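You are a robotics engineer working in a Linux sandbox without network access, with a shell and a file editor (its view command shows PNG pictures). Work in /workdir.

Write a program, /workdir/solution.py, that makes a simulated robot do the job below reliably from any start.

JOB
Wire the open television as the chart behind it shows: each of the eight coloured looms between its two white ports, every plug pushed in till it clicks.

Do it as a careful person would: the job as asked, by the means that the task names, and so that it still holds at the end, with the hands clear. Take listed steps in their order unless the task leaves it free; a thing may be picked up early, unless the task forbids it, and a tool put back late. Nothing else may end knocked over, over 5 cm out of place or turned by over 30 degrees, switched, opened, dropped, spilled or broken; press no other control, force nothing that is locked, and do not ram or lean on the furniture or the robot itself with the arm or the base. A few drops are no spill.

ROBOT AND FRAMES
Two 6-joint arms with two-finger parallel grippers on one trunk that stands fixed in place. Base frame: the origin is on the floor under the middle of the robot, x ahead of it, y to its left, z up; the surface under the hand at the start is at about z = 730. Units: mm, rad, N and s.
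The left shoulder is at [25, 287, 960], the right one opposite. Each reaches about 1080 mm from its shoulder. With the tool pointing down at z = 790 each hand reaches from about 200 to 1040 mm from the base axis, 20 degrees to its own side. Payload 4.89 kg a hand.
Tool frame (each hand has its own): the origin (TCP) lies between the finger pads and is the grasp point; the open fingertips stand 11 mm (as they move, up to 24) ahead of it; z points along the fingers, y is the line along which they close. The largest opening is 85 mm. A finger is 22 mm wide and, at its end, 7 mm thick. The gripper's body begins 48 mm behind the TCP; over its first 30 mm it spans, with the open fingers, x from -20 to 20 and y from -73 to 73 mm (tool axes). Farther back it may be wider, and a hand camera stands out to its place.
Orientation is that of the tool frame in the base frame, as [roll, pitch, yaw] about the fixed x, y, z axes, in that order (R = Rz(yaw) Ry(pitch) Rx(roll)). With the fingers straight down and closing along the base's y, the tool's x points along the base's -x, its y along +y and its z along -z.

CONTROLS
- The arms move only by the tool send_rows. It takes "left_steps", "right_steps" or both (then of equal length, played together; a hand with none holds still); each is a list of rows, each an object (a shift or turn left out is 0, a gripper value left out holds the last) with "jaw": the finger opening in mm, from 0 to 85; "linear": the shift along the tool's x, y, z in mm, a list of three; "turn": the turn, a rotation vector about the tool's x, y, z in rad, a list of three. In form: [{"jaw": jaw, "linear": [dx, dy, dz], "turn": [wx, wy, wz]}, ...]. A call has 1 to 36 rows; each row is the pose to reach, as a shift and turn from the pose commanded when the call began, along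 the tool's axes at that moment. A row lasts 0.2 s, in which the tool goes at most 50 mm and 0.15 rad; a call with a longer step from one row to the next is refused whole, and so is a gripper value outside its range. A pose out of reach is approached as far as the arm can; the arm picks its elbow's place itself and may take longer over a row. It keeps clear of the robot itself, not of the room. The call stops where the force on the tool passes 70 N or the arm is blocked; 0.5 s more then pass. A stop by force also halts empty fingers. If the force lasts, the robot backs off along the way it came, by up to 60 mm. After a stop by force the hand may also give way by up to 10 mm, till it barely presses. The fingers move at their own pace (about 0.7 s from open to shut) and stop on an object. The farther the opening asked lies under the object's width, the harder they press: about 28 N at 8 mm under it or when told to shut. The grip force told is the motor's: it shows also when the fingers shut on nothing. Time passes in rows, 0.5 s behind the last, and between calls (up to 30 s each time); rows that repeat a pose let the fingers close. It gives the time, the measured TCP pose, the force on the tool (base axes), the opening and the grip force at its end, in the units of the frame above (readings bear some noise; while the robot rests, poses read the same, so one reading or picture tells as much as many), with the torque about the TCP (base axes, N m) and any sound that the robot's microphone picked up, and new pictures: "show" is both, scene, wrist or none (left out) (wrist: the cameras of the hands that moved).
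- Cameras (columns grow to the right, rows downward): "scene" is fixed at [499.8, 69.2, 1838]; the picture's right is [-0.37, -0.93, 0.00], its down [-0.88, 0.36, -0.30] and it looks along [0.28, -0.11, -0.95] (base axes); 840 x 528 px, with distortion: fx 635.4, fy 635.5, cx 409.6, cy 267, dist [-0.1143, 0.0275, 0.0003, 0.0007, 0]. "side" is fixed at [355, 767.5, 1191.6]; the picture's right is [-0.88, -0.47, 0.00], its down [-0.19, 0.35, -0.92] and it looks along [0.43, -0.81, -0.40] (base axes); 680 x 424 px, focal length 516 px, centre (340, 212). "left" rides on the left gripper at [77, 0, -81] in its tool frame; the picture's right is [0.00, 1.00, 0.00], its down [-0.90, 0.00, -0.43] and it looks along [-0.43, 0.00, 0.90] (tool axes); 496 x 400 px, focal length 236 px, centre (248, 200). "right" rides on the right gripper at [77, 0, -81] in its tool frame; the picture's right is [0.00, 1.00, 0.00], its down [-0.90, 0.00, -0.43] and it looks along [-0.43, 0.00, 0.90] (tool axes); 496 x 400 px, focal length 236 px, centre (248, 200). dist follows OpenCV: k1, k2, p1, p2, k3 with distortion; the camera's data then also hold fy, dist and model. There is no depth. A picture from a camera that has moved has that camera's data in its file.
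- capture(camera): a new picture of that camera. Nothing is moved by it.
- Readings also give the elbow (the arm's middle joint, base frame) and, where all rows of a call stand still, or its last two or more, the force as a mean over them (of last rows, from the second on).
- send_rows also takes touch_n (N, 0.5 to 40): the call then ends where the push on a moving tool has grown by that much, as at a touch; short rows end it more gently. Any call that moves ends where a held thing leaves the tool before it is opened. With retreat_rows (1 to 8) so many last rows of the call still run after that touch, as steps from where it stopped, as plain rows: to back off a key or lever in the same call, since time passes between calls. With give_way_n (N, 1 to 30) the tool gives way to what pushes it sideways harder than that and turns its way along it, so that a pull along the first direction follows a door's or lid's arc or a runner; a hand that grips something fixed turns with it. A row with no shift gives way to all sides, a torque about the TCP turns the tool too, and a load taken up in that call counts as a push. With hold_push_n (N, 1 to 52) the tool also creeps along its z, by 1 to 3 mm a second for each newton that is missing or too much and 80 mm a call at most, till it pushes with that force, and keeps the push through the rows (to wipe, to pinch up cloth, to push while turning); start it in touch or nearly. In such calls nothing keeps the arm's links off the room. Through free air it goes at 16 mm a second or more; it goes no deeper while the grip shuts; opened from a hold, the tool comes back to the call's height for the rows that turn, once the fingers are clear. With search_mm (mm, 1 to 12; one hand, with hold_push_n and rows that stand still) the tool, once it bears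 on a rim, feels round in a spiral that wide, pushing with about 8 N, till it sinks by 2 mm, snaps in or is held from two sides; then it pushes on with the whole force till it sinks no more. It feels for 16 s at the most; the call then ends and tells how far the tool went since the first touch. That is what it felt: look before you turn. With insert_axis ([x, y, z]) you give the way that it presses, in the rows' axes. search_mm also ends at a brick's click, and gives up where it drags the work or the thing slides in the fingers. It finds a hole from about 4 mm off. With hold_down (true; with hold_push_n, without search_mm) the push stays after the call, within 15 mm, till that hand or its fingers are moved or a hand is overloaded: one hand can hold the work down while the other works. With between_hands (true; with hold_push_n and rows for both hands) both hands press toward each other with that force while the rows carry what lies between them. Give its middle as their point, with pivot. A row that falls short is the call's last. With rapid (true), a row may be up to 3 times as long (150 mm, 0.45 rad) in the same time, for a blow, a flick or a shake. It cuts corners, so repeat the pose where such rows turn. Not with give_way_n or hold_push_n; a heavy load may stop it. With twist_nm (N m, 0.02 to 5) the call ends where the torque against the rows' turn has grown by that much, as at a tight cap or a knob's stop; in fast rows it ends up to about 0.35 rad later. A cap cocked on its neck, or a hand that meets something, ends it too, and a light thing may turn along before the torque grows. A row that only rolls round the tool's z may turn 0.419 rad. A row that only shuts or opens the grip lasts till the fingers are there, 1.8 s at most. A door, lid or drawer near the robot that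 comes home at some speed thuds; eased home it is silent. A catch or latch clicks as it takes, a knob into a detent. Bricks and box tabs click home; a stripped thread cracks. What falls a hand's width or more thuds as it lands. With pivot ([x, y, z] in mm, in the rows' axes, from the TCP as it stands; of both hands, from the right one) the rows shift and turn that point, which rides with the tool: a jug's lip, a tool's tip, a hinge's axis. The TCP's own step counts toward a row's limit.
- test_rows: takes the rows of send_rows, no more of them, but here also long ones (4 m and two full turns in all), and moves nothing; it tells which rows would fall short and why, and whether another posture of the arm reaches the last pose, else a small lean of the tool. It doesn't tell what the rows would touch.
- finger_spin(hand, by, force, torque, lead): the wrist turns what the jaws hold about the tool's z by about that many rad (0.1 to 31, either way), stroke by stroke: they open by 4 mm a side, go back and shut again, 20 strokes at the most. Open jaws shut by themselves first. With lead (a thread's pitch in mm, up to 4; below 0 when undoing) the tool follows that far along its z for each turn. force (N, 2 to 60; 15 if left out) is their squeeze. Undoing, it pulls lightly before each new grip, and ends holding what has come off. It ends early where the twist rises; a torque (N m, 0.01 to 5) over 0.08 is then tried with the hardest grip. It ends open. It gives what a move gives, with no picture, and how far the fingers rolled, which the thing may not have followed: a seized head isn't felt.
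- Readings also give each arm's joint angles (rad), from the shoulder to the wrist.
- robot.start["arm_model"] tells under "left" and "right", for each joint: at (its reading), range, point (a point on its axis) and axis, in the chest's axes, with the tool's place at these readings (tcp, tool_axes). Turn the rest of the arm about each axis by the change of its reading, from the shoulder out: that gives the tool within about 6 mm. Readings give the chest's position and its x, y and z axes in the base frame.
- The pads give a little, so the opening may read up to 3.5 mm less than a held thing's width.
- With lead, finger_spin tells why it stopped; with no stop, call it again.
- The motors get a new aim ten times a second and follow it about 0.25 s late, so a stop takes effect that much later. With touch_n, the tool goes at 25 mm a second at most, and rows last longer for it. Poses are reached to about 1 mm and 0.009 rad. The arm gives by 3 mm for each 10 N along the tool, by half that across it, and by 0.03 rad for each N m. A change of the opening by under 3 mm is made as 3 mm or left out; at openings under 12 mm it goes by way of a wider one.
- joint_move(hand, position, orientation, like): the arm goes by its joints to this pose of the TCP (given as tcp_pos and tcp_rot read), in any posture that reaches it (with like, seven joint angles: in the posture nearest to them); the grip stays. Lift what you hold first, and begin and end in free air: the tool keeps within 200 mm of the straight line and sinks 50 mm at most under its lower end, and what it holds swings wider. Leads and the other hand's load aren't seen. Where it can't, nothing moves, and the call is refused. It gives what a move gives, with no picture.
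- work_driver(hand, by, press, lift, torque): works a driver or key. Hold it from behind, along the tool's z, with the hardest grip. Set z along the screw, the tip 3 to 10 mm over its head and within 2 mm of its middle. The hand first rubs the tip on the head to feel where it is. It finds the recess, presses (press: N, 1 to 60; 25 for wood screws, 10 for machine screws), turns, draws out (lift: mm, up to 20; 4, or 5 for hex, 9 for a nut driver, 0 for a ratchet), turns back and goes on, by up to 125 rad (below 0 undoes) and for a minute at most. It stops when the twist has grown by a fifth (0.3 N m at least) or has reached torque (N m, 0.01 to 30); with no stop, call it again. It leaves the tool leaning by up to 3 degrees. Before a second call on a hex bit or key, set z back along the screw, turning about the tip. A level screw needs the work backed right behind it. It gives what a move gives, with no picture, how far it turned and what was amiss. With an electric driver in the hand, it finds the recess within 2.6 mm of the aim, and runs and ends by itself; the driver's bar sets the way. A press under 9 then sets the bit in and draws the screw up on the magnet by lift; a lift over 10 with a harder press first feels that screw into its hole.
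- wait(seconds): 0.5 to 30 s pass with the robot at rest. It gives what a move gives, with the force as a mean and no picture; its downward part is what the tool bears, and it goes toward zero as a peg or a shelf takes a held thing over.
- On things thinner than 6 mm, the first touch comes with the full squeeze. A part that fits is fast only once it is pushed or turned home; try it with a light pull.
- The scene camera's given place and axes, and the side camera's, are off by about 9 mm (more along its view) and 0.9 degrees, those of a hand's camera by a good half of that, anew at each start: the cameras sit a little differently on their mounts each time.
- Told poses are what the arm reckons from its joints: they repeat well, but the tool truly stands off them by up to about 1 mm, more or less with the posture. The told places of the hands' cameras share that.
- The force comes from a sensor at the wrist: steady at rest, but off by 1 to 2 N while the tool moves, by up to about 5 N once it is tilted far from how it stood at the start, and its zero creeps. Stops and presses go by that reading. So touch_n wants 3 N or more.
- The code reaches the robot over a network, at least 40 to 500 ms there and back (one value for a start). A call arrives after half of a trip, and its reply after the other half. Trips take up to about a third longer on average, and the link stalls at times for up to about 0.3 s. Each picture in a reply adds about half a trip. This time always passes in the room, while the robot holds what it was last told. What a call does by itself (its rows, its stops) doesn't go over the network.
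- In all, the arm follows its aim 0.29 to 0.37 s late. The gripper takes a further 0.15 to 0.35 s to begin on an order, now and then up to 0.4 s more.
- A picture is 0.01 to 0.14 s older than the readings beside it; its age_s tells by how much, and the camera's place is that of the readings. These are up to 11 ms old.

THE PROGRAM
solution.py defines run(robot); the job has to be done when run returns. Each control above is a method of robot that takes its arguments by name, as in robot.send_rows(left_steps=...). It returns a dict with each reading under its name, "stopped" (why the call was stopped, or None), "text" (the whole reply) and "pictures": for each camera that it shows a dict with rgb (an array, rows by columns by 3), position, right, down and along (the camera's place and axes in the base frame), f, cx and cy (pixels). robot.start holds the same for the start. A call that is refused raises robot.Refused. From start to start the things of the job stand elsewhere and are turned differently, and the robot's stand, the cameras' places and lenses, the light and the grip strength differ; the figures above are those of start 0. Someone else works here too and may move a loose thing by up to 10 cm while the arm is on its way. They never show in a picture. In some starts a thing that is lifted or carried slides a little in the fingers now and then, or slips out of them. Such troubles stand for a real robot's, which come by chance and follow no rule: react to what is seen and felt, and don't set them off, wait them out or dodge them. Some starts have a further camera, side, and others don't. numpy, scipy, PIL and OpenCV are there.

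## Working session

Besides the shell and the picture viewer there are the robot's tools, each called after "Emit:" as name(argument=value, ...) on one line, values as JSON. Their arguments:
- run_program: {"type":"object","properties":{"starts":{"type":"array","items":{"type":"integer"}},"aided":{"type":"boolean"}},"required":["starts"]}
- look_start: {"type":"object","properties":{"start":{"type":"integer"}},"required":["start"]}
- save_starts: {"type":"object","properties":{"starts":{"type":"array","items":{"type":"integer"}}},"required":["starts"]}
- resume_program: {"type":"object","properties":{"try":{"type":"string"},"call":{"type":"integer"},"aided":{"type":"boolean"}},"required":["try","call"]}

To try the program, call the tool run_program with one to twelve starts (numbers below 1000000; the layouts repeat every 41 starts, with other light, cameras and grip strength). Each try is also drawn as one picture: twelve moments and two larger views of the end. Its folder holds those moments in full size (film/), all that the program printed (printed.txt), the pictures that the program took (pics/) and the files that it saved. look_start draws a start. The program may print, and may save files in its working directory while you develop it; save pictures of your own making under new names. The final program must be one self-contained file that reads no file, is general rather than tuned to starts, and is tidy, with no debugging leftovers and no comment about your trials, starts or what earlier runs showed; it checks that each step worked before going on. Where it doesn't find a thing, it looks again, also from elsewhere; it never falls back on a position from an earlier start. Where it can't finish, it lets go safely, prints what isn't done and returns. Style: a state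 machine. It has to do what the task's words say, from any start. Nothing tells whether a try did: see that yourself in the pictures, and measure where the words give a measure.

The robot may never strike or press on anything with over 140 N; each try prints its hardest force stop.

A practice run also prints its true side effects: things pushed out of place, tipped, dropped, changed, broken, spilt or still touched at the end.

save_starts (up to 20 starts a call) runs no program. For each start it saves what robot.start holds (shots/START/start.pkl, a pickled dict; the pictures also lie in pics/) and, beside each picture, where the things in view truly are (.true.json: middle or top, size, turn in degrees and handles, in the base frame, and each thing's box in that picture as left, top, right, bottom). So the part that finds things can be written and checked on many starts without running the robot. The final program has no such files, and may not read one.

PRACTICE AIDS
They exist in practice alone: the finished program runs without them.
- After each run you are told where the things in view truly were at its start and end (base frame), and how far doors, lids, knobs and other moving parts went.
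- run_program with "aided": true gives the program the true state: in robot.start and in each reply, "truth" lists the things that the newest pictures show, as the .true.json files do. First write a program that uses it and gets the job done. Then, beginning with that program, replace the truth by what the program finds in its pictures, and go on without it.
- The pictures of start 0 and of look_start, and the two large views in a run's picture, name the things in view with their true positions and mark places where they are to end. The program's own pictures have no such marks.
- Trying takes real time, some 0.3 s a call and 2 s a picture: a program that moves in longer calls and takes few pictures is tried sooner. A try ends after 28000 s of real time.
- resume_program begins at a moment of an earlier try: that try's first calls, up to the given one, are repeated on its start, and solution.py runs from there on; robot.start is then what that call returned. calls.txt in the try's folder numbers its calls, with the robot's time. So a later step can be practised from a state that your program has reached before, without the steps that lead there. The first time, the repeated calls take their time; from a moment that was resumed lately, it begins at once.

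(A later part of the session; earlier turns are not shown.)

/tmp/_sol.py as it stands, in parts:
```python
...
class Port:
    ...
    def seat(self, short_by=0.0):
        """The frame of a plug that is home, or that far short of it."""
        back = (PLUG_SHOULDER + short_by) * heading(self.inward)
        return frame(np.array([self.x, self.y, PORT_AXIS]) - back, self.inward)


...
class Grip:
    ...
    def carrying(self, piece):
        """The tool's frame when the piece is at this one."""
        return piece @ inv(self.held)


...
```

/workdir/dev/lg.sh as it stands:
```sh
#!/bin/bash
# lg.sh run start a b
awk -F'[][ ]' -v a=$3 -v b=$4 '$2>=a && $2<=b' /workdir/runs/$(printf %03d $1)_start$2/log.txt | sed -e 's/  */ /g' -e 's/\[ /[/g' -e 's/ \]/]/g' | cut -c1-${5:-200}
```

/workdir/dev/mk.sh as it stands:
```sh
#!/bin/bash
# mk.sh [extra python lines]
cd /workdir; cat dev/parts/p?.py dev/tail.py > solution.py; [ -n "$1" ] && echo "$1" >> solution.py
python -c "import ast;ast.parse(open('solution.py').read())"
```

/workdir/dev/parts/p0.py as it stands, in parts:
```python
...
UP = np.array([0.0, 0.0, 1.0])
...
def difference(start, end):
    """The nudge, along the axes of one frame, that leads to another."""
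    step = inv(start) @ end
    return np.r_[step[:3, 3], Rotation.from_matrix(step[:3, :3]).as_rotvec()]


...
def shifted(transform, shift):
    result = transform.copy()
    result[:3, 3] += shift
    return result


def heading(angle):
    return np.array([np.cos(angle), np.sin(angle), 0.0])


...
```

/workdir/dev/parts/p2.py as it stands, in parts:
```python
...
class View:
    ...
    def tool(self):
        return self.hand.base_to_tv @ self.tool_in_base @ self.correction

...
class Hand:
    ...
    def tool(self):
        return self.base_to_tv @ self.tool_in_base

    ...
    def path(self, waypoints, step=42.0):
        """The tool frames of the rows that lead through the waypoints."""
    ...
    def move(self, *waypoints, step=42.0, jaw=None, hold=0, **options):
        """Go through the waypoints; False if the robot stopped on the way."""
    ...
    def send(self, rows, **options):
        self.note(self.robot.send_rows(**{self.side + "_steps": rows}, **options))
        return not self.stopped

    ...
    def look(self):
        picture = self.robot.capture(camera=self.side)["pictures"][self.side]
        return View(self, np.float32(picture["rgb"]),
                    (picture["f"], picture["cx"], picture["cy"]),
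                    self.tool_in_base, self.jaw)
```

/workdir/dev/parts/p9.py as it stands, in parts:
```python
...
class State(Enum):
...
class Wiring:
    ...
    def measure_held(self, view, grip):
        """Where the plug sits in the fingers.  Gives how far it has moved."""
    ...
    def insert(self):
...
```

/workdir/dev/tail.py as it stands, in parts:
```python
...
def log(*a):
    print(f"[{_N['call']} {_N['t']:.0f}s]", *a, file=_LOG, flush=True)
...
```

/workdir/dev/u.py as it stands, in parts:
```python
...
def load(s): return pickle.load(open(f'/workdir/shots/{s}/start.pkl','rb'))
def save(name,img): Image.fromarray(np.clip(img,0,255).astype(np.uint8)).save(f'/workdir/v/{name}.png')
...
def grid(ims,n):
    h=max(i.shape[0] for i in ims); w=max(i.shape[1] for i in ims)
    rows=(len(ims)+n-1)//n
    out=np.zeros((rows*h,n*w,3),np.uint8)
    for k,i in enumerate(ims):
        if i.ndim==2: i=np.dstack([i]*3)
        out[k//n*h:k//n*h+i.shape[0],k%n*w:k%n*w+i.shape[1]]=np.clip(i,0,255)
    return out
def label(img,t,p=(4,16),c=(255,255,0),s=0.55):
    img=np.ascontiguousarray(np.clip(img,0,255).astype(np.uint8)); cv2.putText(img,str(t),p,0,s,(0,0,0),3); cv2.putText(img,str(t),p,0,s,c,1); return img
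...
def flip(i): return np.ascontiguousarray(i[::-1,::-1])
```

```bash
cd /workdir; cat > dev/ins.py <<'E'
import re,sys,glob
run=int(sys.argv[1]); only=len(sys.argv)>2
for d in sorted(glob.glob(f'/workdir/runs/{run:03d}_*')):
    L=[re.sub(r'\s+',' ',l.strip()).replace('[ ','[').replace(' ]',']') for l in open(d+'/log.txt')]
    st='';cur=None
    for l in L:
        m=re.match(r'\[(\d+) (\d+)s\] (.*)',l)
        if not m: continue
        c,t,b=m.groups()
        if re.match(r'[A-Z_]+ \d',b):
            if st=='INSERT':
                ok=b.startswith('RELEASE')
                if not(only and ok): print(d.split('start')[1],c,'ok ' if ok else 'BAD',plan,'v'+view,' '.join(held),reg,'F',' '.join(F))
            st=b.split()[0]
            if st=='ALIGN': held=[];F=[];reg=''
            continue
        if b.startswith('plan'):
            w=b.split(); plan=f"{w[1]} {w[2]} "+re.search(r'tool(\[.*?\])',b).group(1)+re.search(r'-> (.*?) lay',b).group(1)
        if st=='ALIGN':
            if b.startswith('view'): view=b.split()[1]
            if b.startswith('held'):
                x=[float(v) for v in re.search(r'\[(.*?)\]',b).group(1).split()]; held.append('h(%.1f %.1f %.1f p%.0f)'%(*x[:3],x[4])+b.split(']')[1].split()[0])
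            if b.startswith('register'):
                x=[float(v) for v in re.search(r'\[(.*?)\]',b).group(1).split()]; reg='r(%.1f %.1f %.1f)'%tuple(x[:3])+b.split(']')[1]
        if st=='INSERT' and ' F ' in b:
            x=[float(v) for v in re.search(r'F \[(.*?)\]',b).group(1).split()]
            F.append('%.0f'%(x[0]**2+x[1]**2)**.5+('/%.0f'%x[2] if abs(x[2])>2.5 else '')+('*' if 'snap' in b else ''))
E
python dev/ins.py 11 bad; python dev/ins.py 11 | grep '^0.* ok'
```

```text
0 267 BAD yellow r [23. 1. 0.]MAIN v66 h(-0.0 0.0 -0.0 p0)0.8 h(-0.7 0.1 0.8 p1)0.79 r(0.0 0.5 -0.2) 9 0.67 F 2 5 10/3 18/6 4 2 1
0 475 BAD pink l [-105. 5. -0.]POWER v107 h(0.1 -0.1 -0.1 p0)0.23 h(3.7 0.0 -2.3 p-3)0.24 r(-0.0 -0.0 -0.1) 45 1.0 F 0 1 1 1 1 1 2 8 12 15 21 25 30 36 38 44 16 1 1/3
1 146 BAD purple r [78. -13. 0.]MAIN v39 h(-0.1 0.0 -0.0 p-0)0.54 h(-0.1 0.0 -0.1 p-1)0.53 r(0.1 -0.1 0.3) 58 0.84 F 2 6 13 17/3 3 0 0
1 171 BAD purple r [43. -7. 0.]MAIN v44 h(-0.1 -0.0 -0.1 p0)0.4 h(1.0 0.1 -1.3 p-1)0.45 r(0.2 -0.2 0.5) 55 0.82 F 3 8 16/3 19/4 1 1 0
1 196 BAD purple r [52. -19. -0.]MAIN v49 h(-0.1 0.1 0.1 p-1)0.47 h(0.1 0.0 -0.1 p-2)0.51 r(0.5 -0.5 -0.3) 62 0.81 F 6/3 13/6 17/7 22/7 6/3 1 1
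1 345 BAD yellow l [-114. 3. 0.]SPK R v81 h(0.3 -0.1 0.1 p-0)0.67 h(1.3 -0.1 1.3 p-3)0.75 r(-0.1 0.0 0.1) 55 0.85 F 1 4 10 16 3 1 0
1 464 BAD red r [28. -9. 0.]MAIN v105 h(-0.3 -0.1 -0.6 p-1)0.86 h(-0.5 -0.1 -1.5 p-1)0.85 r(0.5 0.1 0.1) 33 0.58 F 1 3 6 8 11 14 16 19 24 27 28 29 32 36 40 45 15 0 0
1 559 BAD orange l [131. -19. -6.]POWER v126 h(-0.1 -0.0 0.1 p-1)0.66 h(0.1 0.0 -0.2 p-2)0.63 r(0.0 0.1 -0.2) 27 1.0 F 3 6 10 14 19 8 1 1
1 708 BAD blue r [-5. 1. 0.]MAIN v154 h(-0.0 -0.1 -0.1 p-1)0.79 h(0.2 -0.1 -0.5 p-1)0.79 r(-0.0 -0.4 -0.2) 70 1.0 F 0 3 6 9 12 15 19 22 27 31 32 33 34 38 45 49/-3 14 0 0
2 115 BAD purple r [-16. 1. 11.]MAIN v32 h(-0.1 -0.2 -0.0 p-0)0.45 h(-0.2 -0.2 0.1 p-0)0.44 r(-0.1 -0.4 0.1) 53 0.94 F 1 4 8/3 16/4 22/5 2 0 0
2 366 BAD yellow r [34. -33. 0.]SPK R v100 h(0.1 0.0 0.2 p-0)0.88 h(0.4 0.0 0.9 p-5)0.81 r(0.6 0.1 -0.6) 37 0.89 F 2 6 12 17 7 0 1
2 417 BAD yellow l [62. -2. -0.]SPK R v112 h(0.1 0.0 0.1 p-0)0.62 h(-0.1 0.0 0.2 p-0)0.64 r(-0.2 0.2 0.1) 116 0.96 F 3 9 11 18 4 1 1
2 472 BAD yellow l [-124. 4. 0.]SPK R v122 h(0.2 -0.1 0.1 p0)0.65 h(0.7 -0.1 0.7 p-0)0.65 r(0.4 -0.0 0.1) 58 0.88 F 2 5 12 15 19/-3 7 1 1
3 451 BAD pink l [-104. -4. -0.]POWER v102 h(-0.1 -0.1 -0.2 p-1)0.58 h(4.1 0.2 -4.2 p-4)0.73 r(-0.4 0.1 -0.4) 37 1.0 F 0 0 3 7 11 16 22/-3 24 26 27 26/3 24/6 22/8 12/6 16/5 15/6 7/9 1 0
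3 477 BAD pink l [55. -1. -0.]POWER v107 h(0.1 -0.1 -0.1 p0)0.67 h(1.5 -0.2 -1.6 p-1)0.69 r(-0.3 0.4 -0.0) 34 1.0 F 1 4 8 13 18 3 1 0
3 503 BAD pink l [74. -21. 0.]POWER v112 h(-0.2 0.1 -0.1 p-1)0.75 h(0.4 -0.0 -1.1 p-3)0.76 r(-0.2 0.5 0.0) 96 1.0 F 1 5 8 13 18 6 0 1
0 59 ok  green l [13. 3. 0.]SPK L v20 h(0.2 -0.0 0.1 p-0)0.74 h(1.8 -0.0 1.8 p-3)0.78 r(0.5 0.0 -0.3) 69 0.86 F 1 4 7 8 10 10* 3
0 88 ok  green r [-106. -19. 0.]MAIN v27 h(-0.1 -0.3 0.0 p-0)0.6 h(-0.1 -0.3 0.2 p-1)0.62 r(0.5 1.4 0.2) 59 0.93 F 0 2 5 8/3 8 7* 2
0 114 ok  purple r [28. 3. 0.]KEYS v32 h(0.1 0.3 -0.0 p-1)0.78 h(0.7 0.3 0.7 p-3)0.78 r(0.4 0.7 0.7) 48 0.9 F 3/-3 5/-4 7/-4 9/-4 11/-6 10/-5* 2/-4
0 143 ok  purple r [77. -13. 0.]MAIN v39 h(-0.2 0.0 -0.0 p-0)0.49 h(-0.2 0.0 0.0 p-1)0.51 r(-0.0 1.0 0.4) 65 0.86 F 3 6 9 14 14 21/4 17/3* 2
0 170 ok  brown l [10. -2. 0.]SWITCH v44 h(-0.1 0.0 -0.0 p1)0.71 h(-0.3 -0.0 0.0 p4)0.7 r(0.2 -0.2 0.2) 30 0.87 F 3 4 8 10 10 10* 6
0 212 ok  brown l [-81. -0. 0.]POWER v54 h(-0.1 -0.2 -0.0 p-0)0.52 h(0.8 -0.2 -0.9 p-1)0.52 r(0.1 -0.2 0.3) 24 0.92 F 1 5 9 11/3 13 14/4 15/4* 0
0 239 ok  yellow r [-15. 1. 0.]SPK R v59 h(0.0 0.0 -0.1 p-0)0.81 h(0.4 -0.0 0.5 p-1)0.79 r(0.7 0.6 0.0) 55 0.87 F 1 2/3 5 7 10 8* 1
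0 292 ok  yellow r [-10. -1. -0.]MAIN v71 h(-0.2 0.1 -0.0 p-0)0.74 h(-1.3 0.1 0.7 p-0)0.74 r(0.8 0.6 -0.1) 41 0.8 F 5 9/4 13/4 15/4 17/4 15/4* 2
0 320 ok  red l [-14. 10. -0.]POWER v76 h(-0.2 0.1 -0.2 p0)0.86 h(-0.5 0.1 -0.5 p0)0.87 r(-0.1 -0.1 0.0) 55 0.82 F 3 6 9 11 13/-3 14 14/-3* 6/-3
0 350 ok  red r [-155. -10. 0.]MAIN v83 h(-0.2 -0.2 0.1 p-1)0.81 h(-0.3 -0.2 0.4 p-1)0.8 r(0.7 -0.3 0.5) 34 0.97 F 3 5 8 10 13 13 12* 7
0 378 ok  orange r [151. -10. 0.]MAIN v88 h(-0.1 0.1 -0.1 p-0)0.75 h(0.6 0.1 -1.3 p-1)0.77 r(0.4 -0.0 0.5) 8 1.0 F 3 5 9 12 14 15 14* 6
0 407 ok  orange l [134. -1. 0.]POWER v95 h(-0.1 0.1 0.1 p-0)0.63 h(-1.8 -0.0 1.9 p0)0.63 r(-0.0 -0.0 -0.2) 20 0.95 F 2/3 5 8/3 9/3 10/3 11/4* 3/4
0 434 ok  pink l [8. 2. 0.]LIGHT v100 h(-0.2 0.1 -0.2 p-1)0.79 h(-0.4 0.1 -0.7 p-1)0.81 r(0.3 -0.5 -0.2) 57 0.84 F 4 6 10 14 17/-3 17 16* 4
0 516 ok  pink l [63. -21. -0.]POWER v116 h(0.2 -0.1 -0.3 p1)0.69 h(0.8 -0.1 -1.7 p1)0.69 r(0.6 0.1 0.0) 81 0.98 F 2 5 9 11 12 16 16 17* 6
0 544 ok  blue r [-28. 9. 0.]MAIN v121 h(-0.3 -0.1 -0.1 p-2)0.78 h(-0.2 -0.1 -0.2 p-3)0.76 r(0.5 -0.1 -0.1) 61 0.98 F 2 4 7 10 11 15 15* 4
0 573 ok  blue l [-62. 2. 0.]PANEL v128 h(-0.1 -0.1 -0.3 p0)0.82 h(-0.4 -0.1 -0.6 p1)0.81 r(0.4 -0.1 0.0) 43 0.88 F 2 6/-3 7/-3 9/-3 10 11/-3* 3
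```

```bash
cd /workdir; dev/lg.sh 11 0 446 473 150 | grep -v 'view '; echo; dev/lg.sh 11 1 436 462 150 | grep -v 'view '
```

```text
[446 759s] measured ('[-41.2 -110.5 768.6][-104.8 14.2 -6.7]', np.float64(1.48), 'TRUE d[0.4 -0.2 -0.6] yaw261.0 tilt73')
[446 759s] plan pink l plug [-41.2 -110.5 768.6][-104.8 14.2 0.] tool[-105. 5. -0.] jaw30 gc0.8 -> POWER lay-105 c0.8
[446 759s] GRASP 13 
[447 761s] l 2 [-38.3 -101. 834.2] [-104.8 4.8 0.] F [-0.5 -0.5 0.7] jaw 30.0 
[448 762s] l 2 [-38.7 -100.6 803.5] [-104.8 4.8 0.] F [1. -1.4 1.3] jaw 30.0 
[449 764s] l 2 {'touch_n': 4} [-38.6 -100.6 794.7] [-104.8 4.8 0.1] F [-0.2 -0.8 2.2] jaw 30.0 
[450 766s] l 4 [-38.6 -100.6 794.7] [-104.8 4.7 0.1] F [-0.2 -0.7 1.] jaw 17.2 
[451 766s] held 0.5 [0.24 -0.21 0.06 0.02 -0.14 0.33] 0.22 TRUE d[0.6 1. -0.6] yaw260.0 tilt80
[451 766s] held 3 [3.26 -0.04 -2.07 -0.14 -5.48 0.34] 0.3 TRUE d[1.1 3.3 2.2] yaw260.0 tilt80
[451 766s] CARRY 13 
[452 773s] l 28 {'touch_n': 9} [5.3 24.6 815.9] [57.2 18.8 0.1] F [-0.1 0.4 1.4] jaw 17.2 
[453 776s] l 8 {'touch_n': 9} [24.9 50.9 811.5] [89.5 18.8 0.1] F [0.2 -0.3 1.9] jaw 17.2 
[453 776s] ALIGN 13 
[454 776s] held 0.5 [0.07 -0.06 -0.14 0.44 0.05 0.84] 0.23 TRUE d[-0.2 -0.2 -0.6] yaw90.0 tilt94
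[454 776s] held 3 [3.67 0.03 -2.28 -0. -2.68 0.53] 0.24 TRUE d[-0.1 -3.8 1.6] yaw90.0 tilt94
[454 776s] register [-0.02 -0.01 -0.05 -0.05 0.1 -0.09] 45 1.0
[455 777s] l 2 {'touch_n': 6} [23.8 51.9 796.4] [89. 18.9 -0.8] F [-0.3 -0. 1.3] jaw 17.2 
[456 778s] l 2 [24.4 53.5 796.3] [88.8 19. -0.3] F [0. -0.1 1.8] jaw 17.2 
[456 778s] INSERT 13 
[457 779s] l 1 [24.3 55.9 796.3] [88.8 19. -0.3] F [0.2 0.3 1.7] jaw 0.0 stopped in row 1 (left hand): the held thing left the tool; the commanded pos
[458 780s] l 1 [24. 58.3 796.6] [88.8 19. -0.3] F [0.7 -0.4 1.1] jaw 0.0 
[459 781s] l 1 [24.9 59.9 796.4] [88.8 19. -0.3] F [0. -0.6 1.6] jaw 0.0 
[460 782s] l 1 [24.4 62.5 796.1] [88.8 19. -0.3] F [1.1 -0.1 1.8] jaw 0.0 
[461 783s] l 1 [23.9 63.9 795.9] [88.8 19.1 -0.3] F [0.6 -0.4 1.7] jaw 0.0 
[462 784s] l 1 [24.8 65.7 796.2] [88.8 19. -0.3] F [-0.6 0.1 1.7] jaw 0.0 
[463 785s] l 1 [24.1 66.9 796.3] [88.8 18.9 -0.3] F [-0.7 -2.1 1.8] jaw 0.0 
[464 786s] l 1 [24.1 67.1 796.4] [88.8 18.6 -0.4] F [0.7 -7.7 0.8] jaw 0.0 
[465 786s] l 1 [24.1 67.2 796.5] [88.8 18.4 -0.4] F [-0.9 -11.8 0.2] jaw 0.0 
[466 787s] l 1 [24. 67.3 796.5] [88.7 18.1 -0.4] F [1.5 -15.2 -0.8] jaw 0.0 
[467 788s] l 1 [24. 67.4 796.6] [88.8 17.8 -0.5] F [3.9 -21. 2.3] jaw 0.0 
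[468 789s] l 1 [24. 67.8 796.7] [88.8 17.6 -0.5] F [2.5 -24.7 2.1] jaw 0.0 
[469 790s] l 1 [24. 67.9 796.8] [88.6 17.3 -0.6] F [3.9 -29.9 2.2] jaw 0.0 
[470 791s] l 1 [24. 68.1 796.9] [88.6 17. -0.7] F [6. -35.7 2.2] jaw 0.0 
[471 792s] l 1 [23.9 68.1 797.] [88.6 16.8 -0.7] F [5.8 -37.8 2.1] jaw 0.0 
[472 793s] l 1 [23.9 68.2 797.1] [88.5 16.5 -0.8] F [7.4 -43.2 0.7] jaw 0.0 
[473 794s] l 4 [24.1 67.6 796.6] [88.8 18.1 -0.6] F [1.1 -16.3 -1.] jaw 0.0 

[436 758s] r 22 [8.6 -49.7 825.5] [13.5 -8.4 0.1] F [-0.6 0.4 -0.3] jaw 29.2 
[437 760s] r 3 [7.3 -50.8 827.7] [28. -9.4 0.] F [-0.3 0.2 -0.1] jaw 29.2 
[438 761s] r 2 [7.1 -49.9 796.7] [28. -9.4 0.] F [-0.3 0.1 0.3] jaw 29.2 
[439 762s] r 2 {'touch_n': 4} [6.9 -49.8 787.6] [28.5 -8.9 -0.] F [-2.1 2.5 2.5] jaw 28.8 
[440 764s] r 4 [7.8 -50.6 787.2] [28.5 -8.9 -0.] F [-0.4 0.3 0.1] jaw 22.0 
[441 764s] held 0.5 [-0.6 -0.06 -0.66 0.22 0.27 -0.01] 0.88 TRUE d[0. -1. 0.3] yaw209.0 tilt90
[441 764s] held 3 [-1.04 -0.05 -1.84 0.1 0.62 -0.12] 0.89 TRUE d[-0.4 -1.2 1.5] yaw209.0 tilt90
[441 764s] CARRY 9 
[442 771s] r 13 {'touch_n': 9} [107.1 -44.5 809.7] [89.8 -9.8 0.5] F [0.1 0.3 -0.1] jaw 22.0 
[442 771s] ALIGN 9 
[443 771s] held 0.5 [-0.27 -0.06 -0.58 0.02 -0.57 0.36] 0.86 TRUE d[0.6 -1.8 1.2] yaw270.0 tilt91
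[443 771s] held 3 [-0.52 -0.05 -1.53 0.06 -1.39 0.24] 0.85 TRUE d[0.6 -2.1 2.1] yaw270.0 tilt91
[443 771s] register [0.46 0.13 0.05 -0.04 0.07 0.02] 33 0.58
[444 773s] r 2 {'touch_n': 6} [107.2 -47. 796.3] [89.7 -9. 0.] F [0.2 0.1 0.3] jaw 22.0 
[445 774s] r 2 [107.7 -48. 796.1] [89.7 -9. 0.] F [0. 0.3 0.1] jaw 22.0 
[445 774s] INSERT 9 
[446 775s] r 1 [107.6 -50. 797.2] [89.7 -8.9 0.] F [0. 1.3 0.6] jaw 22.0 
[447 776s] r 1 [107.1 -51.4 797.2] [89.8 -8.9 0.] F [1. 3. 0.8] jaw 22.0 
[448 777s] r 1 [107. -51.9 797.3] [89.8 -8.8 -0.] F [0.1 5.5 2.2] jaw 22.0 
[449 778s] r 1 [107. -53.3 797.3] [90. -8.6 0.2] F [1.2 8.2 1.6] jaw 22.0 
[450 778s] r 1 [107.2 -53.8 797.3] [90. -8.5 0.3] F [0. 10.6 2.1] jaw 22.0 
[451 779s] r 1 [107.1 -54.3 797.3] [90. -8.3 0.2] F [1.2 13.9 1.4] jaw 22.0 
[452 780s] r 1 [106.8 -55.7 797.5] [90.1 -8.3 0.3] F [1.2 15.9 1.4] jaw 22.0 
[453 781s] r 1 [106.7 -55.8 797.5] [90.1 -8.2 0.1] F [1.3 19. -0.7] jaw 22.0 
[454 782s] r 1 [106.7 -56. 797.5] [90.1 -8. 0.1] F [2. 23.5 -1.5] jaw 22.0 
[455 783s] r 1 [106.7 -56.2 797.5] [90.2 -7.7 0.1] F [3.4 26.3 -0.4] jaw 22.0 
[456 784s] r 1 [106.6 -58. 797.4] [90.2 -7.5 0.2] F [2.6 27.6 -0.7] jaw 22.0 
[457 785s] r 1 [106.8 -59.8 797.4] [90.2 -7.5 0.2] F [3.1 28.6 -1.] jaw 22.0 
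[458 786s] r 1 [106.8 -61.1 797.5] [90.2 -7.4 0.1] F [5.2 32. -0.3] jaw 22.0 
[459 787s] r 1 [106.7 -61.2 797.5] [90.3 -7.3 0.1] F [6.3 35. -1.6] jaw 22.0 
[460 788s] r 1 [106.7 -61.3 797.6] [90.3 -7.2 0.1] F [6.4 39.8 -1.2] jaw 22.0 
[461 789s] r 1 [106.7 -61.4 797.6] [90.3 -6.9 0.1] F [5.3 44.4 -1.5] jaw 22.0 
[462 790s] r 4 [106.7 -61. 797.3] [90.3 -8.2 0.2] F [-1. 15.4 0.4] jaw 22.0 
```

```bash
cd /workdir; python dev/ins.py 11 | grep -v '^0' | grep ' ok' | sed -e 's/h([^)]*)[0-9.]* //g' -e 's/r([^)]*) [0-9]* [0-9.]* //'; dev/lg.sh 11 1 494 512 150 | grep -v 'view '
```

```text
1 61 ok  green r [184. 1. 0.]MAIN v20 F 1 4 7 10 9* 1
1 91 ok  green l [-99. 20. 0.]SPK L v27 F 2 5 10 12 15 13 16* 2/3
1 118 ok  purple r [-4. 1. -0.]KEYS v32 F 2 5 8 10 10 11* 1
1 221 ok  purple r [28. -1. -0.]MAIN v54 F 1 3 7 10 13/3 10* 3
1 247 ok  brown l [20. 3. -0.]SWITCH v59 F 2 5 8 10 9* 1
1 289 ok  brown l [-80. -11. -0.]POWER v69 F 2 4 6 10/3 11 13/3 16/4* 4
1 316 ok  yellow r [30. -28. 0.]MAIN v74 F 2 5/4 10/4 11/5 14/5 11/5* 2/3
1 384 ok  yellow l [-141. 10. 6.]SPK R v90 F 1 4 6 8 8 9* 3
1 411 ok  red l [11. -8. 0.]POWER v95 F 2 4 6 9 10 11* 5
1 502 ok  red r [-141. -3. 0.]MAIN v114 F 2 6 8 10 9* 2
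1 529 ok  orange r [-130. 2. 0.]MAIN v119 F 2 4 7 9 11 14 13* 5
1 599 ok  orange l [126. -9. -0.]POWER v134 F 3 6 8 11 13 10* 5
1 626 ok  pink l [-5. 1. 0.]POWER v139 F 2 5 7 9/-3 12/-3 12/-3 13/-3* 6
1 668 ok  pink l [-127. -6. 0.]LIGHT v149 F 1 4 10 14/-3 13 19/-3 15* 1
1 743 ok  blue r [104. 5. -0.]MAIN v161 F 1 4 8 9 13 15 18 23 20* 7
1 768 ok  blue l [-63. 4. 0.]PANEL v166 F 0 3 6 10/-3 13/-3 10* 1
2 59 ok  green l [-4. 2. 0.]SPK L v20 F 1 3 6 9 11 9* 0
2 88 ok  green r [-106. -19. 0.]MAIN v27 F 0 3 8 9 11/4 9/3* 3
2 147 ok  purple r [164. 6. 0.]KEYS v39 F 3 6/-3 10/-4 13/-4 15/-5 15/-3 16/-5* 4
2 298 ok  brown l [-7. 0. -0.]SWITCH v85 F 3 6/-3 13/-6 14/-4 14/-4 12* 1
2 339 ok  brown l [-82. 1. 0.]POWER v95 F 0 2 6 9 10 10* 1
2 446 ok  yellow r [42. 3. 0.]MAIN v117 F 3 5 10 13 15 13* 3
2 513 ok  yellow l [-145. 1. 0.]SPK R v131 F 1 4 7 10 10 10* 3
2 541 ok  red l [-7. 10. -0.]POWER v136 F 2 4 7 10 14 13 12* 5
2 572 ok  red r [-153. -1. -0.]MAIN v143 F 2 4 6 12 14 18 17 17* 7
2 599 ok  orange r [8. 1. 0.]MAIN v148 F 3/3 5/4 8/3 12/3 13/3 17/3 16/4* 4/3
2 629 ok  orange l [134. -30. 0.]POWER v155 F 2 2 5 8 10 11 13* 5
2 656 ok  pink l [15. 1. 0.]POWER v160 F 0 2 5 8 9 12 9* 4
2 685 ok  pink l [-133. -11. -0.]LIGHT v167 F 3 7 10 12 16/-3 14/-3 17* 5
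2 714 ok  blue r [-11. 1. 0.]MAIN v172 F 3 5 9 11 14 18 16* 5
2 743 ok  blue l [-61. 2. 0.]PANEL v179 F 3/-3 6/-3 7/-3 10/-4 9/-4 12/-5* 4/-4
3 62 ok  green r [185. 0. 0.]MAIN v20 F 2 4 8 12/3 12/3 10* 1
3 91 ok  green l [-99. 19. 0.]SPK L v27 F 1 6 10 10 12 11* 1
3 118 ok  purple r [-0. 1. -0.]KEYS v32 F 1 5 6 9 9 9* 3
3 146 ok  purple r [78. -14. -0.]MAIN v39 F 1 4 9 11 12 11* 3
3 172 ok  brown l [14. 2. 0.]SWITCH v44 F 1 4 6 9 7* 1
3 214 ok  brown l [-77. -1. -0.]POWER v54 F 2/3 6/4 11/5 13/5 17/7 16/6 18/6* 3/3
3 242 ok  yellow r [10. 0. 0.]SPK R v59 F 2 5 9 13/-3 15/-4 18/-4 15/-3* 1
3 270 ok  yellow r [22. 1. 0.]MAIN v66 F 0 3 9/3 10/3 12/3 12/3* 2
3 297 ok  red l [-5. 11. -0.]POWER v71 F 3 6 8 10 10 10* 5
3 327 ok  red r [-153. -0. 0.]MAIN v78 F 1 3 9 13 9 13 13* 5
3 355 ok  orange r [-166. -0. 0.]MAIN v83 F 2 4 8 11 12 17 16 16* 6
3 384 ok  orange l [133. -30. 0.]POWER v90 F 2 4 7 9 8 10* 5
3 410 ok  pink l [1. 2. -0.]LIGHT v95 F 2 6 11 10 10 11* 4
3 528 ok  pink l [-104. 20. 0.]POWER v117 F 1 3 6/3 8/3 11/3 9* 4
3 564 ok  blue r [3. 1. -0.]MAIN v125 F 3/-3 6/-3 8/-3 12/-3 14/-3 13/-3 15/-3* 6/-3
3 593 ok  blue l [-61. 2. -0.]PANEL v132 F 3 6/-3 8/-4 10/-5 10/-4 9/-4* 4/-3
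[494 845s] held 0.5 [0.21 0.02 -0.26 -0.04 -0.31 -0.37] 0.76 TRUE d[-0. -0.6 0.3] yaw269.0 tilt90
[494 845s] held 3 [1.77 0.13 -2.06 -0.2 -1.45 -0.63] 0.85 TRUE d[-0.2 0.9 2.1] yaw269.0 tilt90
[494 845s] register [0.1 0.09 -0.2 0.1 0.03 -0.04] 43 0.98
[495 847s] r 2 {'touch_n': 6} [106.7 -48.9 794.2] [-90. -0.5 0.4] F [-0.1 0.7 0.3] jaw 22.0 
[496 848s] r 2 [107.1 -51.7 793.] [-90. -0.7 -0.4] F [-0.1 0.6 0.2] jaw 22.0 
[496 848s] INSERT 9 
[497 849s] r 1 [107.3 -53.5 793.2] [-90. -0.7 -0.3] F [-0.5 2.2 1.1] jaw 22.0 
[498 850s] r 1 [107.1 -54.6 793.2] [-89.9 -0.9 -0.3] F [0.7 5.5 0.3] jaw 22.0 
[499 851s] r 1 [107.1 -56.2 793.4] [-89.9 -1. -0.3] F [0.1 7.5 0.1] jaw 22.0 
[500 852s] r 1 [106.7 -56.7 793.3] [-89.8 -1.1 -0.3] F [0.5 9.6 0.7] jaw 22.0 
[501 853s] r 1 [106.9 -59.7 793.3] [-89.9 -1. -0.3] F [-0.5 9.2 2.2] jaw 22.0 snap 
[502 854s] r 1 [107. -59.7 793.2] [-90. -0.7 -0.3] F [-0.4 2.2 0.2] jaw 22.0 
[502 854s] RELEASE 10 
[503 856s] r 4 [107. -59.6 793.2] [-90. -0.7 -0.3] F [-0.3 0.5 -0.2] jaw 29.9 
[504 857s] r 2 [107.1 -59.5 837.8] [-90. -0.7 -0.3] F [-0.4 0.5 -0.3] jaw 29.9 
[504 857s] SURVEY 10 ['pan', 'pan']
[506 860s] plugs orange[-79. -417.]1.7 orange[67. -304.]1.4 blue[-37. -302.]1.4 blue[151. -295.]1.1 pink[-46. 309.]1.6 pink[147. 306.]0.8
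[506 860s] PLAN 10 
[506 860s] plan orange r plug [-79.4 -416.6 735.][-129. -0. 0.] tool[-129. 0. 0.] jaw30 gc0.0 -> MAIN lay-54 c0.3
[506 860s] INSPECT 10 
[510 867s] measured ('[-79.8 -417.1 735.][-130.1 -1.9 1.1]', np.float64(1.86), 'TRUE d[0.1 -0.3 -0.] yaw230.0 tilt90')
[510 867s] plan orange r plug [-79.8 -417.1 735.][-130.1 -1.9 0.] tool[-130. 2. 0.] jaw30 gc0.0 -> MAIN lay-54 c0.3
[510 867s] GRASP 10 
[511 870s] r 2 [-74. -409.8 796.] [-130.4 1.6 0.1] F [-0.2 0.7 0.] jaw 29.9 
[512 872s] r 2 [-74.6 -410.6 765.4] [-129.9 2.1 0.] F [-0.6 0.6 0.3] jaw 29.9 
```

```bash
cd /workdir; ls runs/011_start0/*.pk | head -3; cat > /tmp/hook.py <<'E'
RESUME='/workdir/runs/011_start0/s0036_PLAN.pk'
def HOOK(w,state):
    if state is not State.INSERT: return None
    grip,port=w.plan_made.grip,w.plan_made.port; hand=grip.hand; inward=heading(port.inward); left=heading(port.inward+np.pi/2)
    _N['state']='X'
    for dy,dz in ((0,0),(0,1.5),(0,-1.5),(1.5,0),(0,2.5),(0,-2.5),(-2,2),(2,-2),(0,-3.5),(0,3.5)):
        off=dy*left+dz*UP
        hand.move(grip.carrying(shifted(port.seat(11),off)),hold=1); hand.move(grip.carrying(shifted(port.seat(8.5),off)),hold=1)
        t=_N['t']; f0=hand.force; hand.heard=''
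        hand.send([{}]*3,hold_push_n=20,search_mm=4,insert_axis=(hand.tool[:3,:3].T@inward).tolist())
        d=difference(port.seat(),hand.tool@grip.held)
        txt=hand.robot.last['text']
        print((dy,dz),'t%.0f'%(_N['t']-t),d[:3].round(1),np.degrees(d[3:]).round(1),(hand.force-f0).round(0),hand.jaw,hand.heard,hand.stopped, [l for l in txt.split('\n') if 'earch' in l or 'touch' in l or 'felt' in l][:2])
        if dy==0 and dz==0: print(txt[:600])
        hand.move(shifted(hand.tool,-6*inward),step=3); hand.move(shifted(hand.tool,-8*inward),step=3,hold=1)
        v=hand.look(); old=grip.held.copy(); m=w.measure_held(v,grip); grip.held=old
        print('    moved',m[:3].round(1),np.degrees(m[3:]).round(1),hand.heard)
    return State.FINISH
E
grep -n "PLAN" runs/011_start0/log.txt | head -1; dev/mk.sh "$(cat /tmp/hook.py)"
```

```text
runs/011_start0/s0026_SURVEY.pk
runs/011_start0/s0037_PLAN.pk
runs/011_start0/s0061_SURVEY.pk
23:[37 66s] PLAN 0 
```

```bash
cd /workdir; sed -i 's/s0036_PLAN/s0037_PLAN/' /tmp/hook.py; dev/mk.sh "$(cat /tmp/hook.py)"; sed -n 36,40p runs/011_start0/calls.txt | cut -c1-120
```

```text
36 65.9 s send_rows
37 65.9 s capture
38 71.2 s send_rows
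39 71.3 s capture
40 73.0 s send_rows
```

Emit:
resume_program(try="011_start0", call=37, aided=true)

```text
start 0: the program ran to its end; ended at 229 s after 76 calls; force stops 0; side effects: none; picture: runs/012_start0/film.png
truly, at the start (base frame, mm): red loom middle [734.0, 220.0, 732.0]; red plug middle [643.0, 243.0, 735.0], turned 75.0 degrees; red plug middle [825.0, 196.0, 735.0], turned -105.0 degrees; orange loom middle [709.0, -483.0, 732.0]; orange plug middle [627.0, -438.0, 735.0], turned 61.0 degrees; orange plug middle [792.0, -528.0, 735.0], turned -119.0 degrees; pink loom middle [750.0, 332.0, 732.0]; pink plug middle [657.0, 318.0, 735.0], turned 98.0 degrees; pink plug middle [844.0, 345.0, 735.0], turned -82.0 degrees; brown loom middle [828.0, 402.0, 732.0]; brown plug middle [745.0, 387.0, 735.0], turned 100.0 degrees; brown plug middle [911.0, 417.0, 735.0], turned -80.0 degrees; blue loom middle [920.0, -361.0, 732.0]; blue plug middle [836.0, -319.0, 735.0], turned 65.0 degrees; blue plug middle [1003.0, -405.0, 735.0], turned -118.0 degrees; green loom middle [867.0, 303.0, 732.0]
truly, at the end (base frame, mm): red loom middle [734.0, 220.0, 732.0]; red plug middle [643.0, 243.0, 735.0], turned 75.0 degrees; red plug middle [825.0, 196.0, 735.0], turned -105.0 degrees; orange loom middle [709.0, -483.0, 732.0]; orange plug middle [627.0, -438.0, 735.0], turned 61.0 degrees; orange plug middle [792.0, -528.0, 735.0], turned -119.0 degrees; pink loom middle [750.0, 332.0, 732.0]; pink plug middle [657.0, 318.0, 735.0], turned 98.0 degrees; pink plug middle [844.0, 345.0, 735.0], turned -82.0 degrees; brown loom middle [828.0, 402.0, 732.0]; brown plug middle [745.0, 387.0, 735.0], turned 100.0 degrees; brown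 plug middle [911.0, 417.0, 735.0], turned -80.0 degrees; blue loom middle [920.0, -361.0, 732.0]; blue plug middle [836.0, -319.0, 735.0], turned 65.0 degrees; blue plug middle [1003.0, -405.0, 735.0], turned -118.0 degrees; green loom middle [752.0, -48.0, 765.0]
rst touch: [-7.8, -0.1, -1.0]']
    moved [-0.6 -0.3  0.3] [ 0.1 -1.2  0.4] snappop
(0, -2.5) t6 [ 1.1 -0.2 -0.1] [0.8 3.8 0.1] [2. 1. 0.] 12.9 snap stopped in row 3 (left hand): it sank and bears again, or is held from two sides; the commanded pose is now the measured one ['the left tool went since the first touch: [-8.3, 0.4, 3.9]']
    moved [-0.1 -0.3  1.3] [ 0.1 -4.5  0.1] snappop
(-2, 2) t8 [ 1.  -0.3  0.1] [1.6 4.4 0.3] [ 1. -0. -1.] 12.9 snap stopped in row 3 (left hand): it sank and bears again, or is held from two sides; the commanded pose is now the measured one ['the left tool went since the first touch: [-8.4, -1.2, -1.8]']
    moved [ 0.2 -0.3  1.8] [ 0.1 -5.5 -0.2] snappop
(2, -2) t6 [ 1.5 -0.   0. ] [0.9 3.2 0.1] [3. 0. 1.] 12.9 snap stopped in row 3 (left hand): it sank and bears again, or is held from two sides; the commanded pose is now the measured one ['the left tool went since the first touch: [-8.2, 2.4, 3.2]']
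    moved [-0.2 -0.3  1.2] [ 0.  -4.2  0.1] snappop
(0, -3.5) t6 [ 1.5 -0.2  0. ] [1.2 3.3 0. ] [ 1. -1.  0.] 12.9 snap stopped in row 3 (left hand): it sank and bears again, or is held from two sides; the commanded pose is now the measured one ['the left tool went since the first touch: [-8.1, 0.5, 3.9]']
    moved [-0.2 -0.3  1.2] [ 0.1 -4.   0.3] snappop
(0, 3.5) t7 [ 1.4 -0.1  0.7] [0.4 4.  0.2] [ 1. -1.  0.] 12.9 snap stopped in row 3 (left hand): it sank and bears again, or is held from two sides; the commanded pose is now the measured one ['the left tool went since the first touch: [-8.1, 0.5, -3.0]']
    moved [-0.9 -0.3  0.5] [-0.1 -0.3  0.1] snappop
Not done: the green loom is not plugged into SPK L.
Not done: the green loom is not plugged into MAIN.
Not done: the purple loom is not plugged into KEYS.
Not done: the purple loom is not plugged into MAIN.
Not done: the brown loom is not plugged into SWITCH.
Not done: the brown loom is not plugged into POWER.
Not done: the yellow loom is not plugged into SPK R.
Not done: the yellow loom is not plugged into MAIN.
Not done: the red loom is not plugged into POWER.
Not done: the red loom is not plugged into MAIN.
Not done: the orange loom is not plugged into POWER.
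Not done: the orange loom is not plugged into MAIN.
Not done: the pink loom is not plugged into LIGHT.
Not done: the pink loom is not plugged into POWER.
Not done: the blue loom is not plugged into PANEL.
Not done: the blue loom is not plugged into MAIN.
seated 0 sim 228s real 213s cpu 6s 112:INSERT>FINISH(green)
```

```bash
cd /workdir; head -32 runs/012_start0/printed.txt | cut -c1-260 | grep -v "^right\|^left_\|^chest\|^time"
```

```text
(0, 0) t3 [ 0.2 -0.2  0.7] [0.7 2.6 0.3] [2. 0. 0.] 12.9 snap stopped in row 3 (left hand): it sank and bears again, or is held from two sides; the commanded pose is now the measured one ['the left tool went since the first touch: [-6.9, 0.2, 0.7]']
    moved [ 0.  -0.3  0.2] [-0.  -1.1 -0.2] snappop
(0, 1.5) t7 [-1.8  0.   1.5] [ 0.1  6.9 -0.6] [ 1.  0. -0.] 12.9  stopped in row 3 (left hand): it sank and bears again, or is held from two sides; the commanded pose is now the measured one ['the left tool went since the first touch: [-7.1, -0.8, 0.6]']
    moved [-0.4 -0.2  0.3] [ 0.1 -0.3  0.4] 
(0, -1.5) t8 [ 0.3 -0.1 -0.5] [-0.7  1.3 -0.8] [ 0. -0. -2.] 12.9 snap stopped in row 3 (left hand): it sank and bears again, or is held from two sides; the commanded pose is now the measured one ['the left tool went since the first touch: [-6.6, -0.7, 1.2]']
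    moved [-0.9 -0.3  0.3] [-0.  -1.7 -0. ] snappop
(1.5, 0) t4 [0.9 0.1 0.2] [0.2 4.1 0.3] [ 1.  1. -0.] 12.9 snap stopped in row 3 (left hand): it sank and bears again, or is held from two sides; the commanded pose is now the measured one ['the left tool went since the first touch: [-8.6, 1.0, 1.4]']
    moved [-0.8 -0.3  0.3] [-0.  -1.6  0.1] snappop
(0, 2.5) t7 [ 0.8 -0.3  0.2] [ 0.1  3.  -0. ] [ 3.  1. -0.] 12.9 snap stopped in row 3 (left hand): it sank and bears again, or is held from two sides; the commanded pose is now the measured one ['the left tool went since the first touch: [-7.8, -0.1, -1.0]']
    moved [-0.6 -0.3  0.3] [ 0.1 -1.2  0.4] snappop
(0, -2.5) t6 [ 1.1 -0.2 -0.1] [0.8 3.8 0.1] [2. 1. 0.] 12.9 snap stopped in row 3 (left hand): it sank and bears again, or is held from two sides; the commanded pose is now the measured one ['the left tool went since the first touch: [-8.3, 0.4, 3.9]']
    moved [-0.1 -0.3  1.3] [ 0.1 -4.5  0.1] snappop
(-2, 2) t8 [ 1.  -0.3  0.1] [1.6 4.4 0.3] [ 1. -0. -1.] 12.9 snap stopped in row 3 (left hand): it sank and bears again, or is held from two sides; the commanded pose is now the measured one ['the left tool went since the first touch: [-8.4, -1.2, -1.8]']
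    moved [ 0.2 -0.3  1.8] [ 0.1 -5.5 -0.2] snappop
```

```bash
cd /workdir; dev/lg.sh 11 2 88 275 170 | grep -v 'view \|held \|register\| [lr] [0-9]* \[\|plugs' | grep -v '^\[[0-9]* [0-9]*s\] [A-Z_]* [0-9]' | head -70
```

```text
[92 171s] plan purple r plug [218.4 -287.4 735.][-12.1 -0. -0.] tool[-13. 10. 6.] jaw26 gc1.1 -> MAIN lay-86 c1.5
[96 177s] measured ('[218.4 -286.4 735.][-15.6 -0.7 2.7]', np.float64(1.54), '')
[96 177s] plan purple r plug [218.4 -286.4 735.][-15.6 -0.7 -0.] tool[-16. 1. 11.] jaw26 gc2.9 -> MAIN lay-86 c3.3
[99 183s] r 2 {'touch_n': 4} [209.1 -288. 757.8] [-15.7 0.6 11.3] F [-0.2 0.3 0.5] jaw 26.0 
[104 206s] r 25 {'touch_n': 9} [-17.1 -194.8 811.] [-0.5 0.6 0.3] F [0.1 -0.1 0.3] jaw 13.5 
[106 208s] r 2 {'touch_n': 6} [-16.1 -194.6 796.5] [-0.5 0.5 0.8] F [0.2 0. 0.4] jaw 13.5 
[115 217s] !! 115:INSERT>PUT_DOWN(purple)
[116 220s] r 2 {'touch_n': 8} [-29.5 -172.2 789.6] [-0.5 0.4 0.8] F [0.3 0. 0.] jaw 13.5 
[124 231s] plan purple r plug [-17.6 -188.6 765.][-19.1 0. 0.] tool[161. 0. 0.] jaw26 gc0.0 -> KEYS lay-116 c0.3
[128 237s] measured ('[-18.1 -189. 766.3][-16.2 6.2 1.1]', np.float64(1.73), '')
[128 237s] plan purple r plug [-18.1 -189. 766.3][-16.2 6.2 0.] tool[164. 6. 0.] jaw26 gc0.0 -> KEYS lay-116 c0.3
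[131 243s] r 2 {'touch_n': 4} [-23.9 -187.4 787.7] [163.5 6.2 -0.1] F [0.2 0.2 0.4] jaw 26.0 
[136 265s] r 23 {'touch_n': 9} [-71.1 -176.4 809.3] [1.2 0.2 0.2] F [-0.2 0.4 -0.2] jaw 13.3 
[138 267s] r 2 {'touch_n': 6} [-71.7 -175.7 794.3] [0.7 0.2 0.2] F [-0.4 0.2 0.1] jaw 13.3 
[151 281s] plan purple r cord [-37. -153.1 762.][33.4 0. 0.] tool[33. -0. 0.] jaw13 gc1.4 -> [-54. -123.] lay33 c6.5
[155 286s] plan purple r cord [-38.3 -143.2 762.][46.6 0. 0.] tool[47. -0. 0.] jaw13 gc1.4 -> [-38. -108.] lay47 c6.5
[158 290s] r 2 {'touch_n': 4} [-38.4 -143.2 784.2] [46.8 -0.1 -0.1] F [-0.2 0.3 0.6] jaw 13.3 
[160 295s] r 7 {'touch_n': 9} [-39.7 -136.3 805.7] [46.8 -0.2 -0.1] F [-3.6 -3.6 -2.7] jaw 1.6 stopped in row 4 (right hand): the force on the tool changed by as much as 
[160 295s] !! 160:CARRY>PUT_DOWN(purple)
[161 297s] r 2 {'touch_n': 8} [-38.8 -160.5 787.5] [46.8 -0.1 -0.1] F [0.4 0.4 0.6] jaw 1.6 
[165 303s] plan purple r cord [-31. -165.3 762.][35.2 0. 0.] tool[35. -0. 0.] jaw13 gc1.4 -> [-31. -130.] lay35 c8.5
[169 308s] plan purple r cord [-37.4 -155. 762.][70.2 0. 0.] tool[70. -0. 0.] jaw13 gc1.4 -> [-37. -120.] lay70 c8.5
[172 313s] r 2 {'touch_n': 4} [-37.2 -154.8 785.9] [69.9 0.1 -0.4] F [-0.8 -0.7 3.4] jaw 13.3 
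[174 318s] r 7 {'touch_n': 9} [-39.3 -134.1 806.7] [69.8 -0.4 -0.1] F [-4.6 -4.7 -1.] jaw 2.1 stopped in row 4 (right hand): the force on the tool changed by as much as w
[174 318s] !! 174:CARRY>PUT_DOWN(purple)
[175 321s] r 2 {'touch_n': 8} [-62.1 -133. 788.2] [69.8 0.6 -0.4] F [-0.3 -0.4 0.7] jaw 2.1 
[179 327s] plan purple r plug [-18.2 -35.1 765.][73. -0. -0.] tool[73. 0. -0.] jaw26 gc0.0 -> MAIN lay73 c0.0
[183 332s] measured ('[-19.7 -34.6 769.6][70.3 2. -11.2]', np.float64(1.3), '')
[183 332s] plan purple r plug [-19.7 -34.6 769.6][70.3 2. -0.] tool[70. -2. -0.] jaw26 gc0.0 -> MAIN lay70 c0.0
[186 338s] r 2 {'touch_n': 4} [-22.3 -42. 790.] [70.1 -1.8 -0.3] F [-0.1 -0.1 0.] jaw 25.2 
[189 343s] !! 189:GRASP>SURVEY(purple)
[191 346s] plan purple r plug [-14.9 -36.3 765.][72.7 -0. 0.] tool[73. 0. 0.] jaw26 gc0.0 -> MAIN lay73 c0.0
[195 351s] measured ('[-15.8 -36. 769.9][70.7 2.8 -19.1]', np.float64(1.39), '')
[195 351s] plan purple r plug [-15.8 -36. 769.9][70.7 2.8 -0.] tool[71. -13. 0.] jaw26 gc0.2 -> MAIN lay71 c0.2
[198 356s] r 2 {'touch_n': 4} [-17.9 -40.9 791.2] [70.7 -12.1 0.1] F [0. -0.5 -0.3] jaw 26.0 
[201 361s] !! 201:GRASP>SURVEY(purple)
[203 364s] plan purple r plug [-12.4 -37.3 765.][70.8 -0. 0.] tool[71. 0. 0.] jaw26 gc0.0 -> MAIN lay71 c0.0
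[207 370s] measured ('[-13.5 -36.8 769.9][68.9 0.7 -11.3]', np.float64(1.3), '')
[207 370s] plan purple r plug [-13.5 -36.8 769.9][68.9 0.7 -0.] tool[69. 9. 0.] jaw26 gc0.2 -> MAIN lay69 c0.2
[210 375s] r 2 {'touch_n': 4} [-17.6 -48.6 791.5] [68.7 8.9 0.2] F [0.1 -0.1 0.9] jaw 25.5 
[213 384s] !! 213:CARRY>RELEASE(purple)
[227 409s] plan purple r plug [-5.9 -152.3 765.][-44.3 -0. -0.] tool[-44. 10. -0.] jaw26 gc1.6 -> MAIN lay-44 c1.6
[231 417s] measured None
[231 417s] !! 231:INSPECT>SURVEY(purple)
[233 420s] plan purple r plug [-1.7 -167.7 765.][27. 0. 0.] tool[27. 30. -0.] jaw20 gc2.2 -> MAIN lay27 c2.6
[237 425s] measured None
[237 425s] !! 237:INSPECT>SURVEY(purple)
[239 428s] plan purple r plug [-1.7 -168. 765.][27.7 0. 0.] tool[30. 19. -6.] jaw26 gc2.7 -> MAIN lay28 c2.9
[243 433s] measured None
[243 433s] !! 243:INSPECT>SURVEY(purple)
[245 436s] plan purple r plug [-2.5 -167.1 765.][27.9 -0. 0.] tool[28. 10. 0.] jaw26 gc1.6 -> MAIN lay28 c2.8
[249 440s] measured None
[249 440s] !! 249:INSPECT>SURVEY(purple)
[251 443s] plan purple r plug [-1.5 -167.5 765.][27.4 0. 0.] tool[27. -30. -0.] jaw20 gc2.2 -> MAIN lay27 c3.3
[255 448s] measured ('[-3.7 -160.1 771.4][-14.6 5.8 -3.]', np.float64(1.01), '')
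[255 448s] plan purple r plug [-3.7 -160.1 771.4][-14.6 5.8 0.] tool[-15. -6. 0.] jaw26 gc0.0 -> MAIN lay-15 c0.0
[258 454s] r 2 {'touch_n': 4} [-9.9 -158.2 792.] [-14.5 -6. -0.1] F [0.1 -0.5 0.] jaw 26.0 
[261 459s] !! 261:GRASP>SURVEY(purple)
[263 461s] plan purple r plug [-1.7 -161.8 765.][36.8 -0. 0.] tool[37. 30. 0.] jaw26 gc1.6 -> MAIN lay37 c1.6
[267 466s] measured None
[267 466s] !! 267:INSPECT>SURVEY(purple)
[269 469s] plan purple r plug [-2.3 -162. 765.][37.5 -0. 0.] tool[37. 10. 0.] jaw26 gc1.6 -> MAIN lay37 c2.1
[273 473s] measured None
[273 473s] !! 273:INSPECT>SURVEY(purple)
[275 476s] plan brown l plug [14.2 470. 735.][172.9 -0. 0.] tool[-7. -0. 0.] jaw30 gc0.0 -> SWITCH lay116 c0.3
```

```bash
cd /workdir; cat > dev/vs.py <<'E'
# vs.py run start n1 n2 ... : contact sheet of views (flipped upright)
import sys,glob,pickle
sys.path.insert(0,'/workdir/dev')
from u import *
run,st=int(sys.argv[1]),sys.argv[2]; ims=[]
for a in sys.argv[3:]:
    if ':' in a: st,a=a.split(':')
    f=glob.glob(f'/workdir/runs/{run:03d}_start{st}/v{int(a):03d}*.pkl')[0]; p=pickle.load(open(f,'rb'))
    ims.append(label(flip(np.uint8((p['rgb']/255)**.75*255)),st+' '+f.split('/')[-1][:-4]))
save('vs',grid(ims,3 if len(ims)>4 else 2))
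E
dev/lg.sh 11 2 146 275 | grep view | awk '{printf "%s%s ", $1,$4}'; python dev/vs.py 11 2 40 42 43 46 49 53 60 66 73
```

```text
[15140 [15341 [15542 [16543 [16744 [16945 [17946 [18147 [18348 [19149 [19350 [19551 [20352 [20553 [20754 [21255 [21756 [22057 [22258 [22559 [22760 [22961 [23162 [23363 [23564 [23765 [23966 [24167 [24368 [24569 [24770 [24971 [25172 [25373 [25574 [26375 [26576 [26777 [26978 [27179 [27380 [27581 
```

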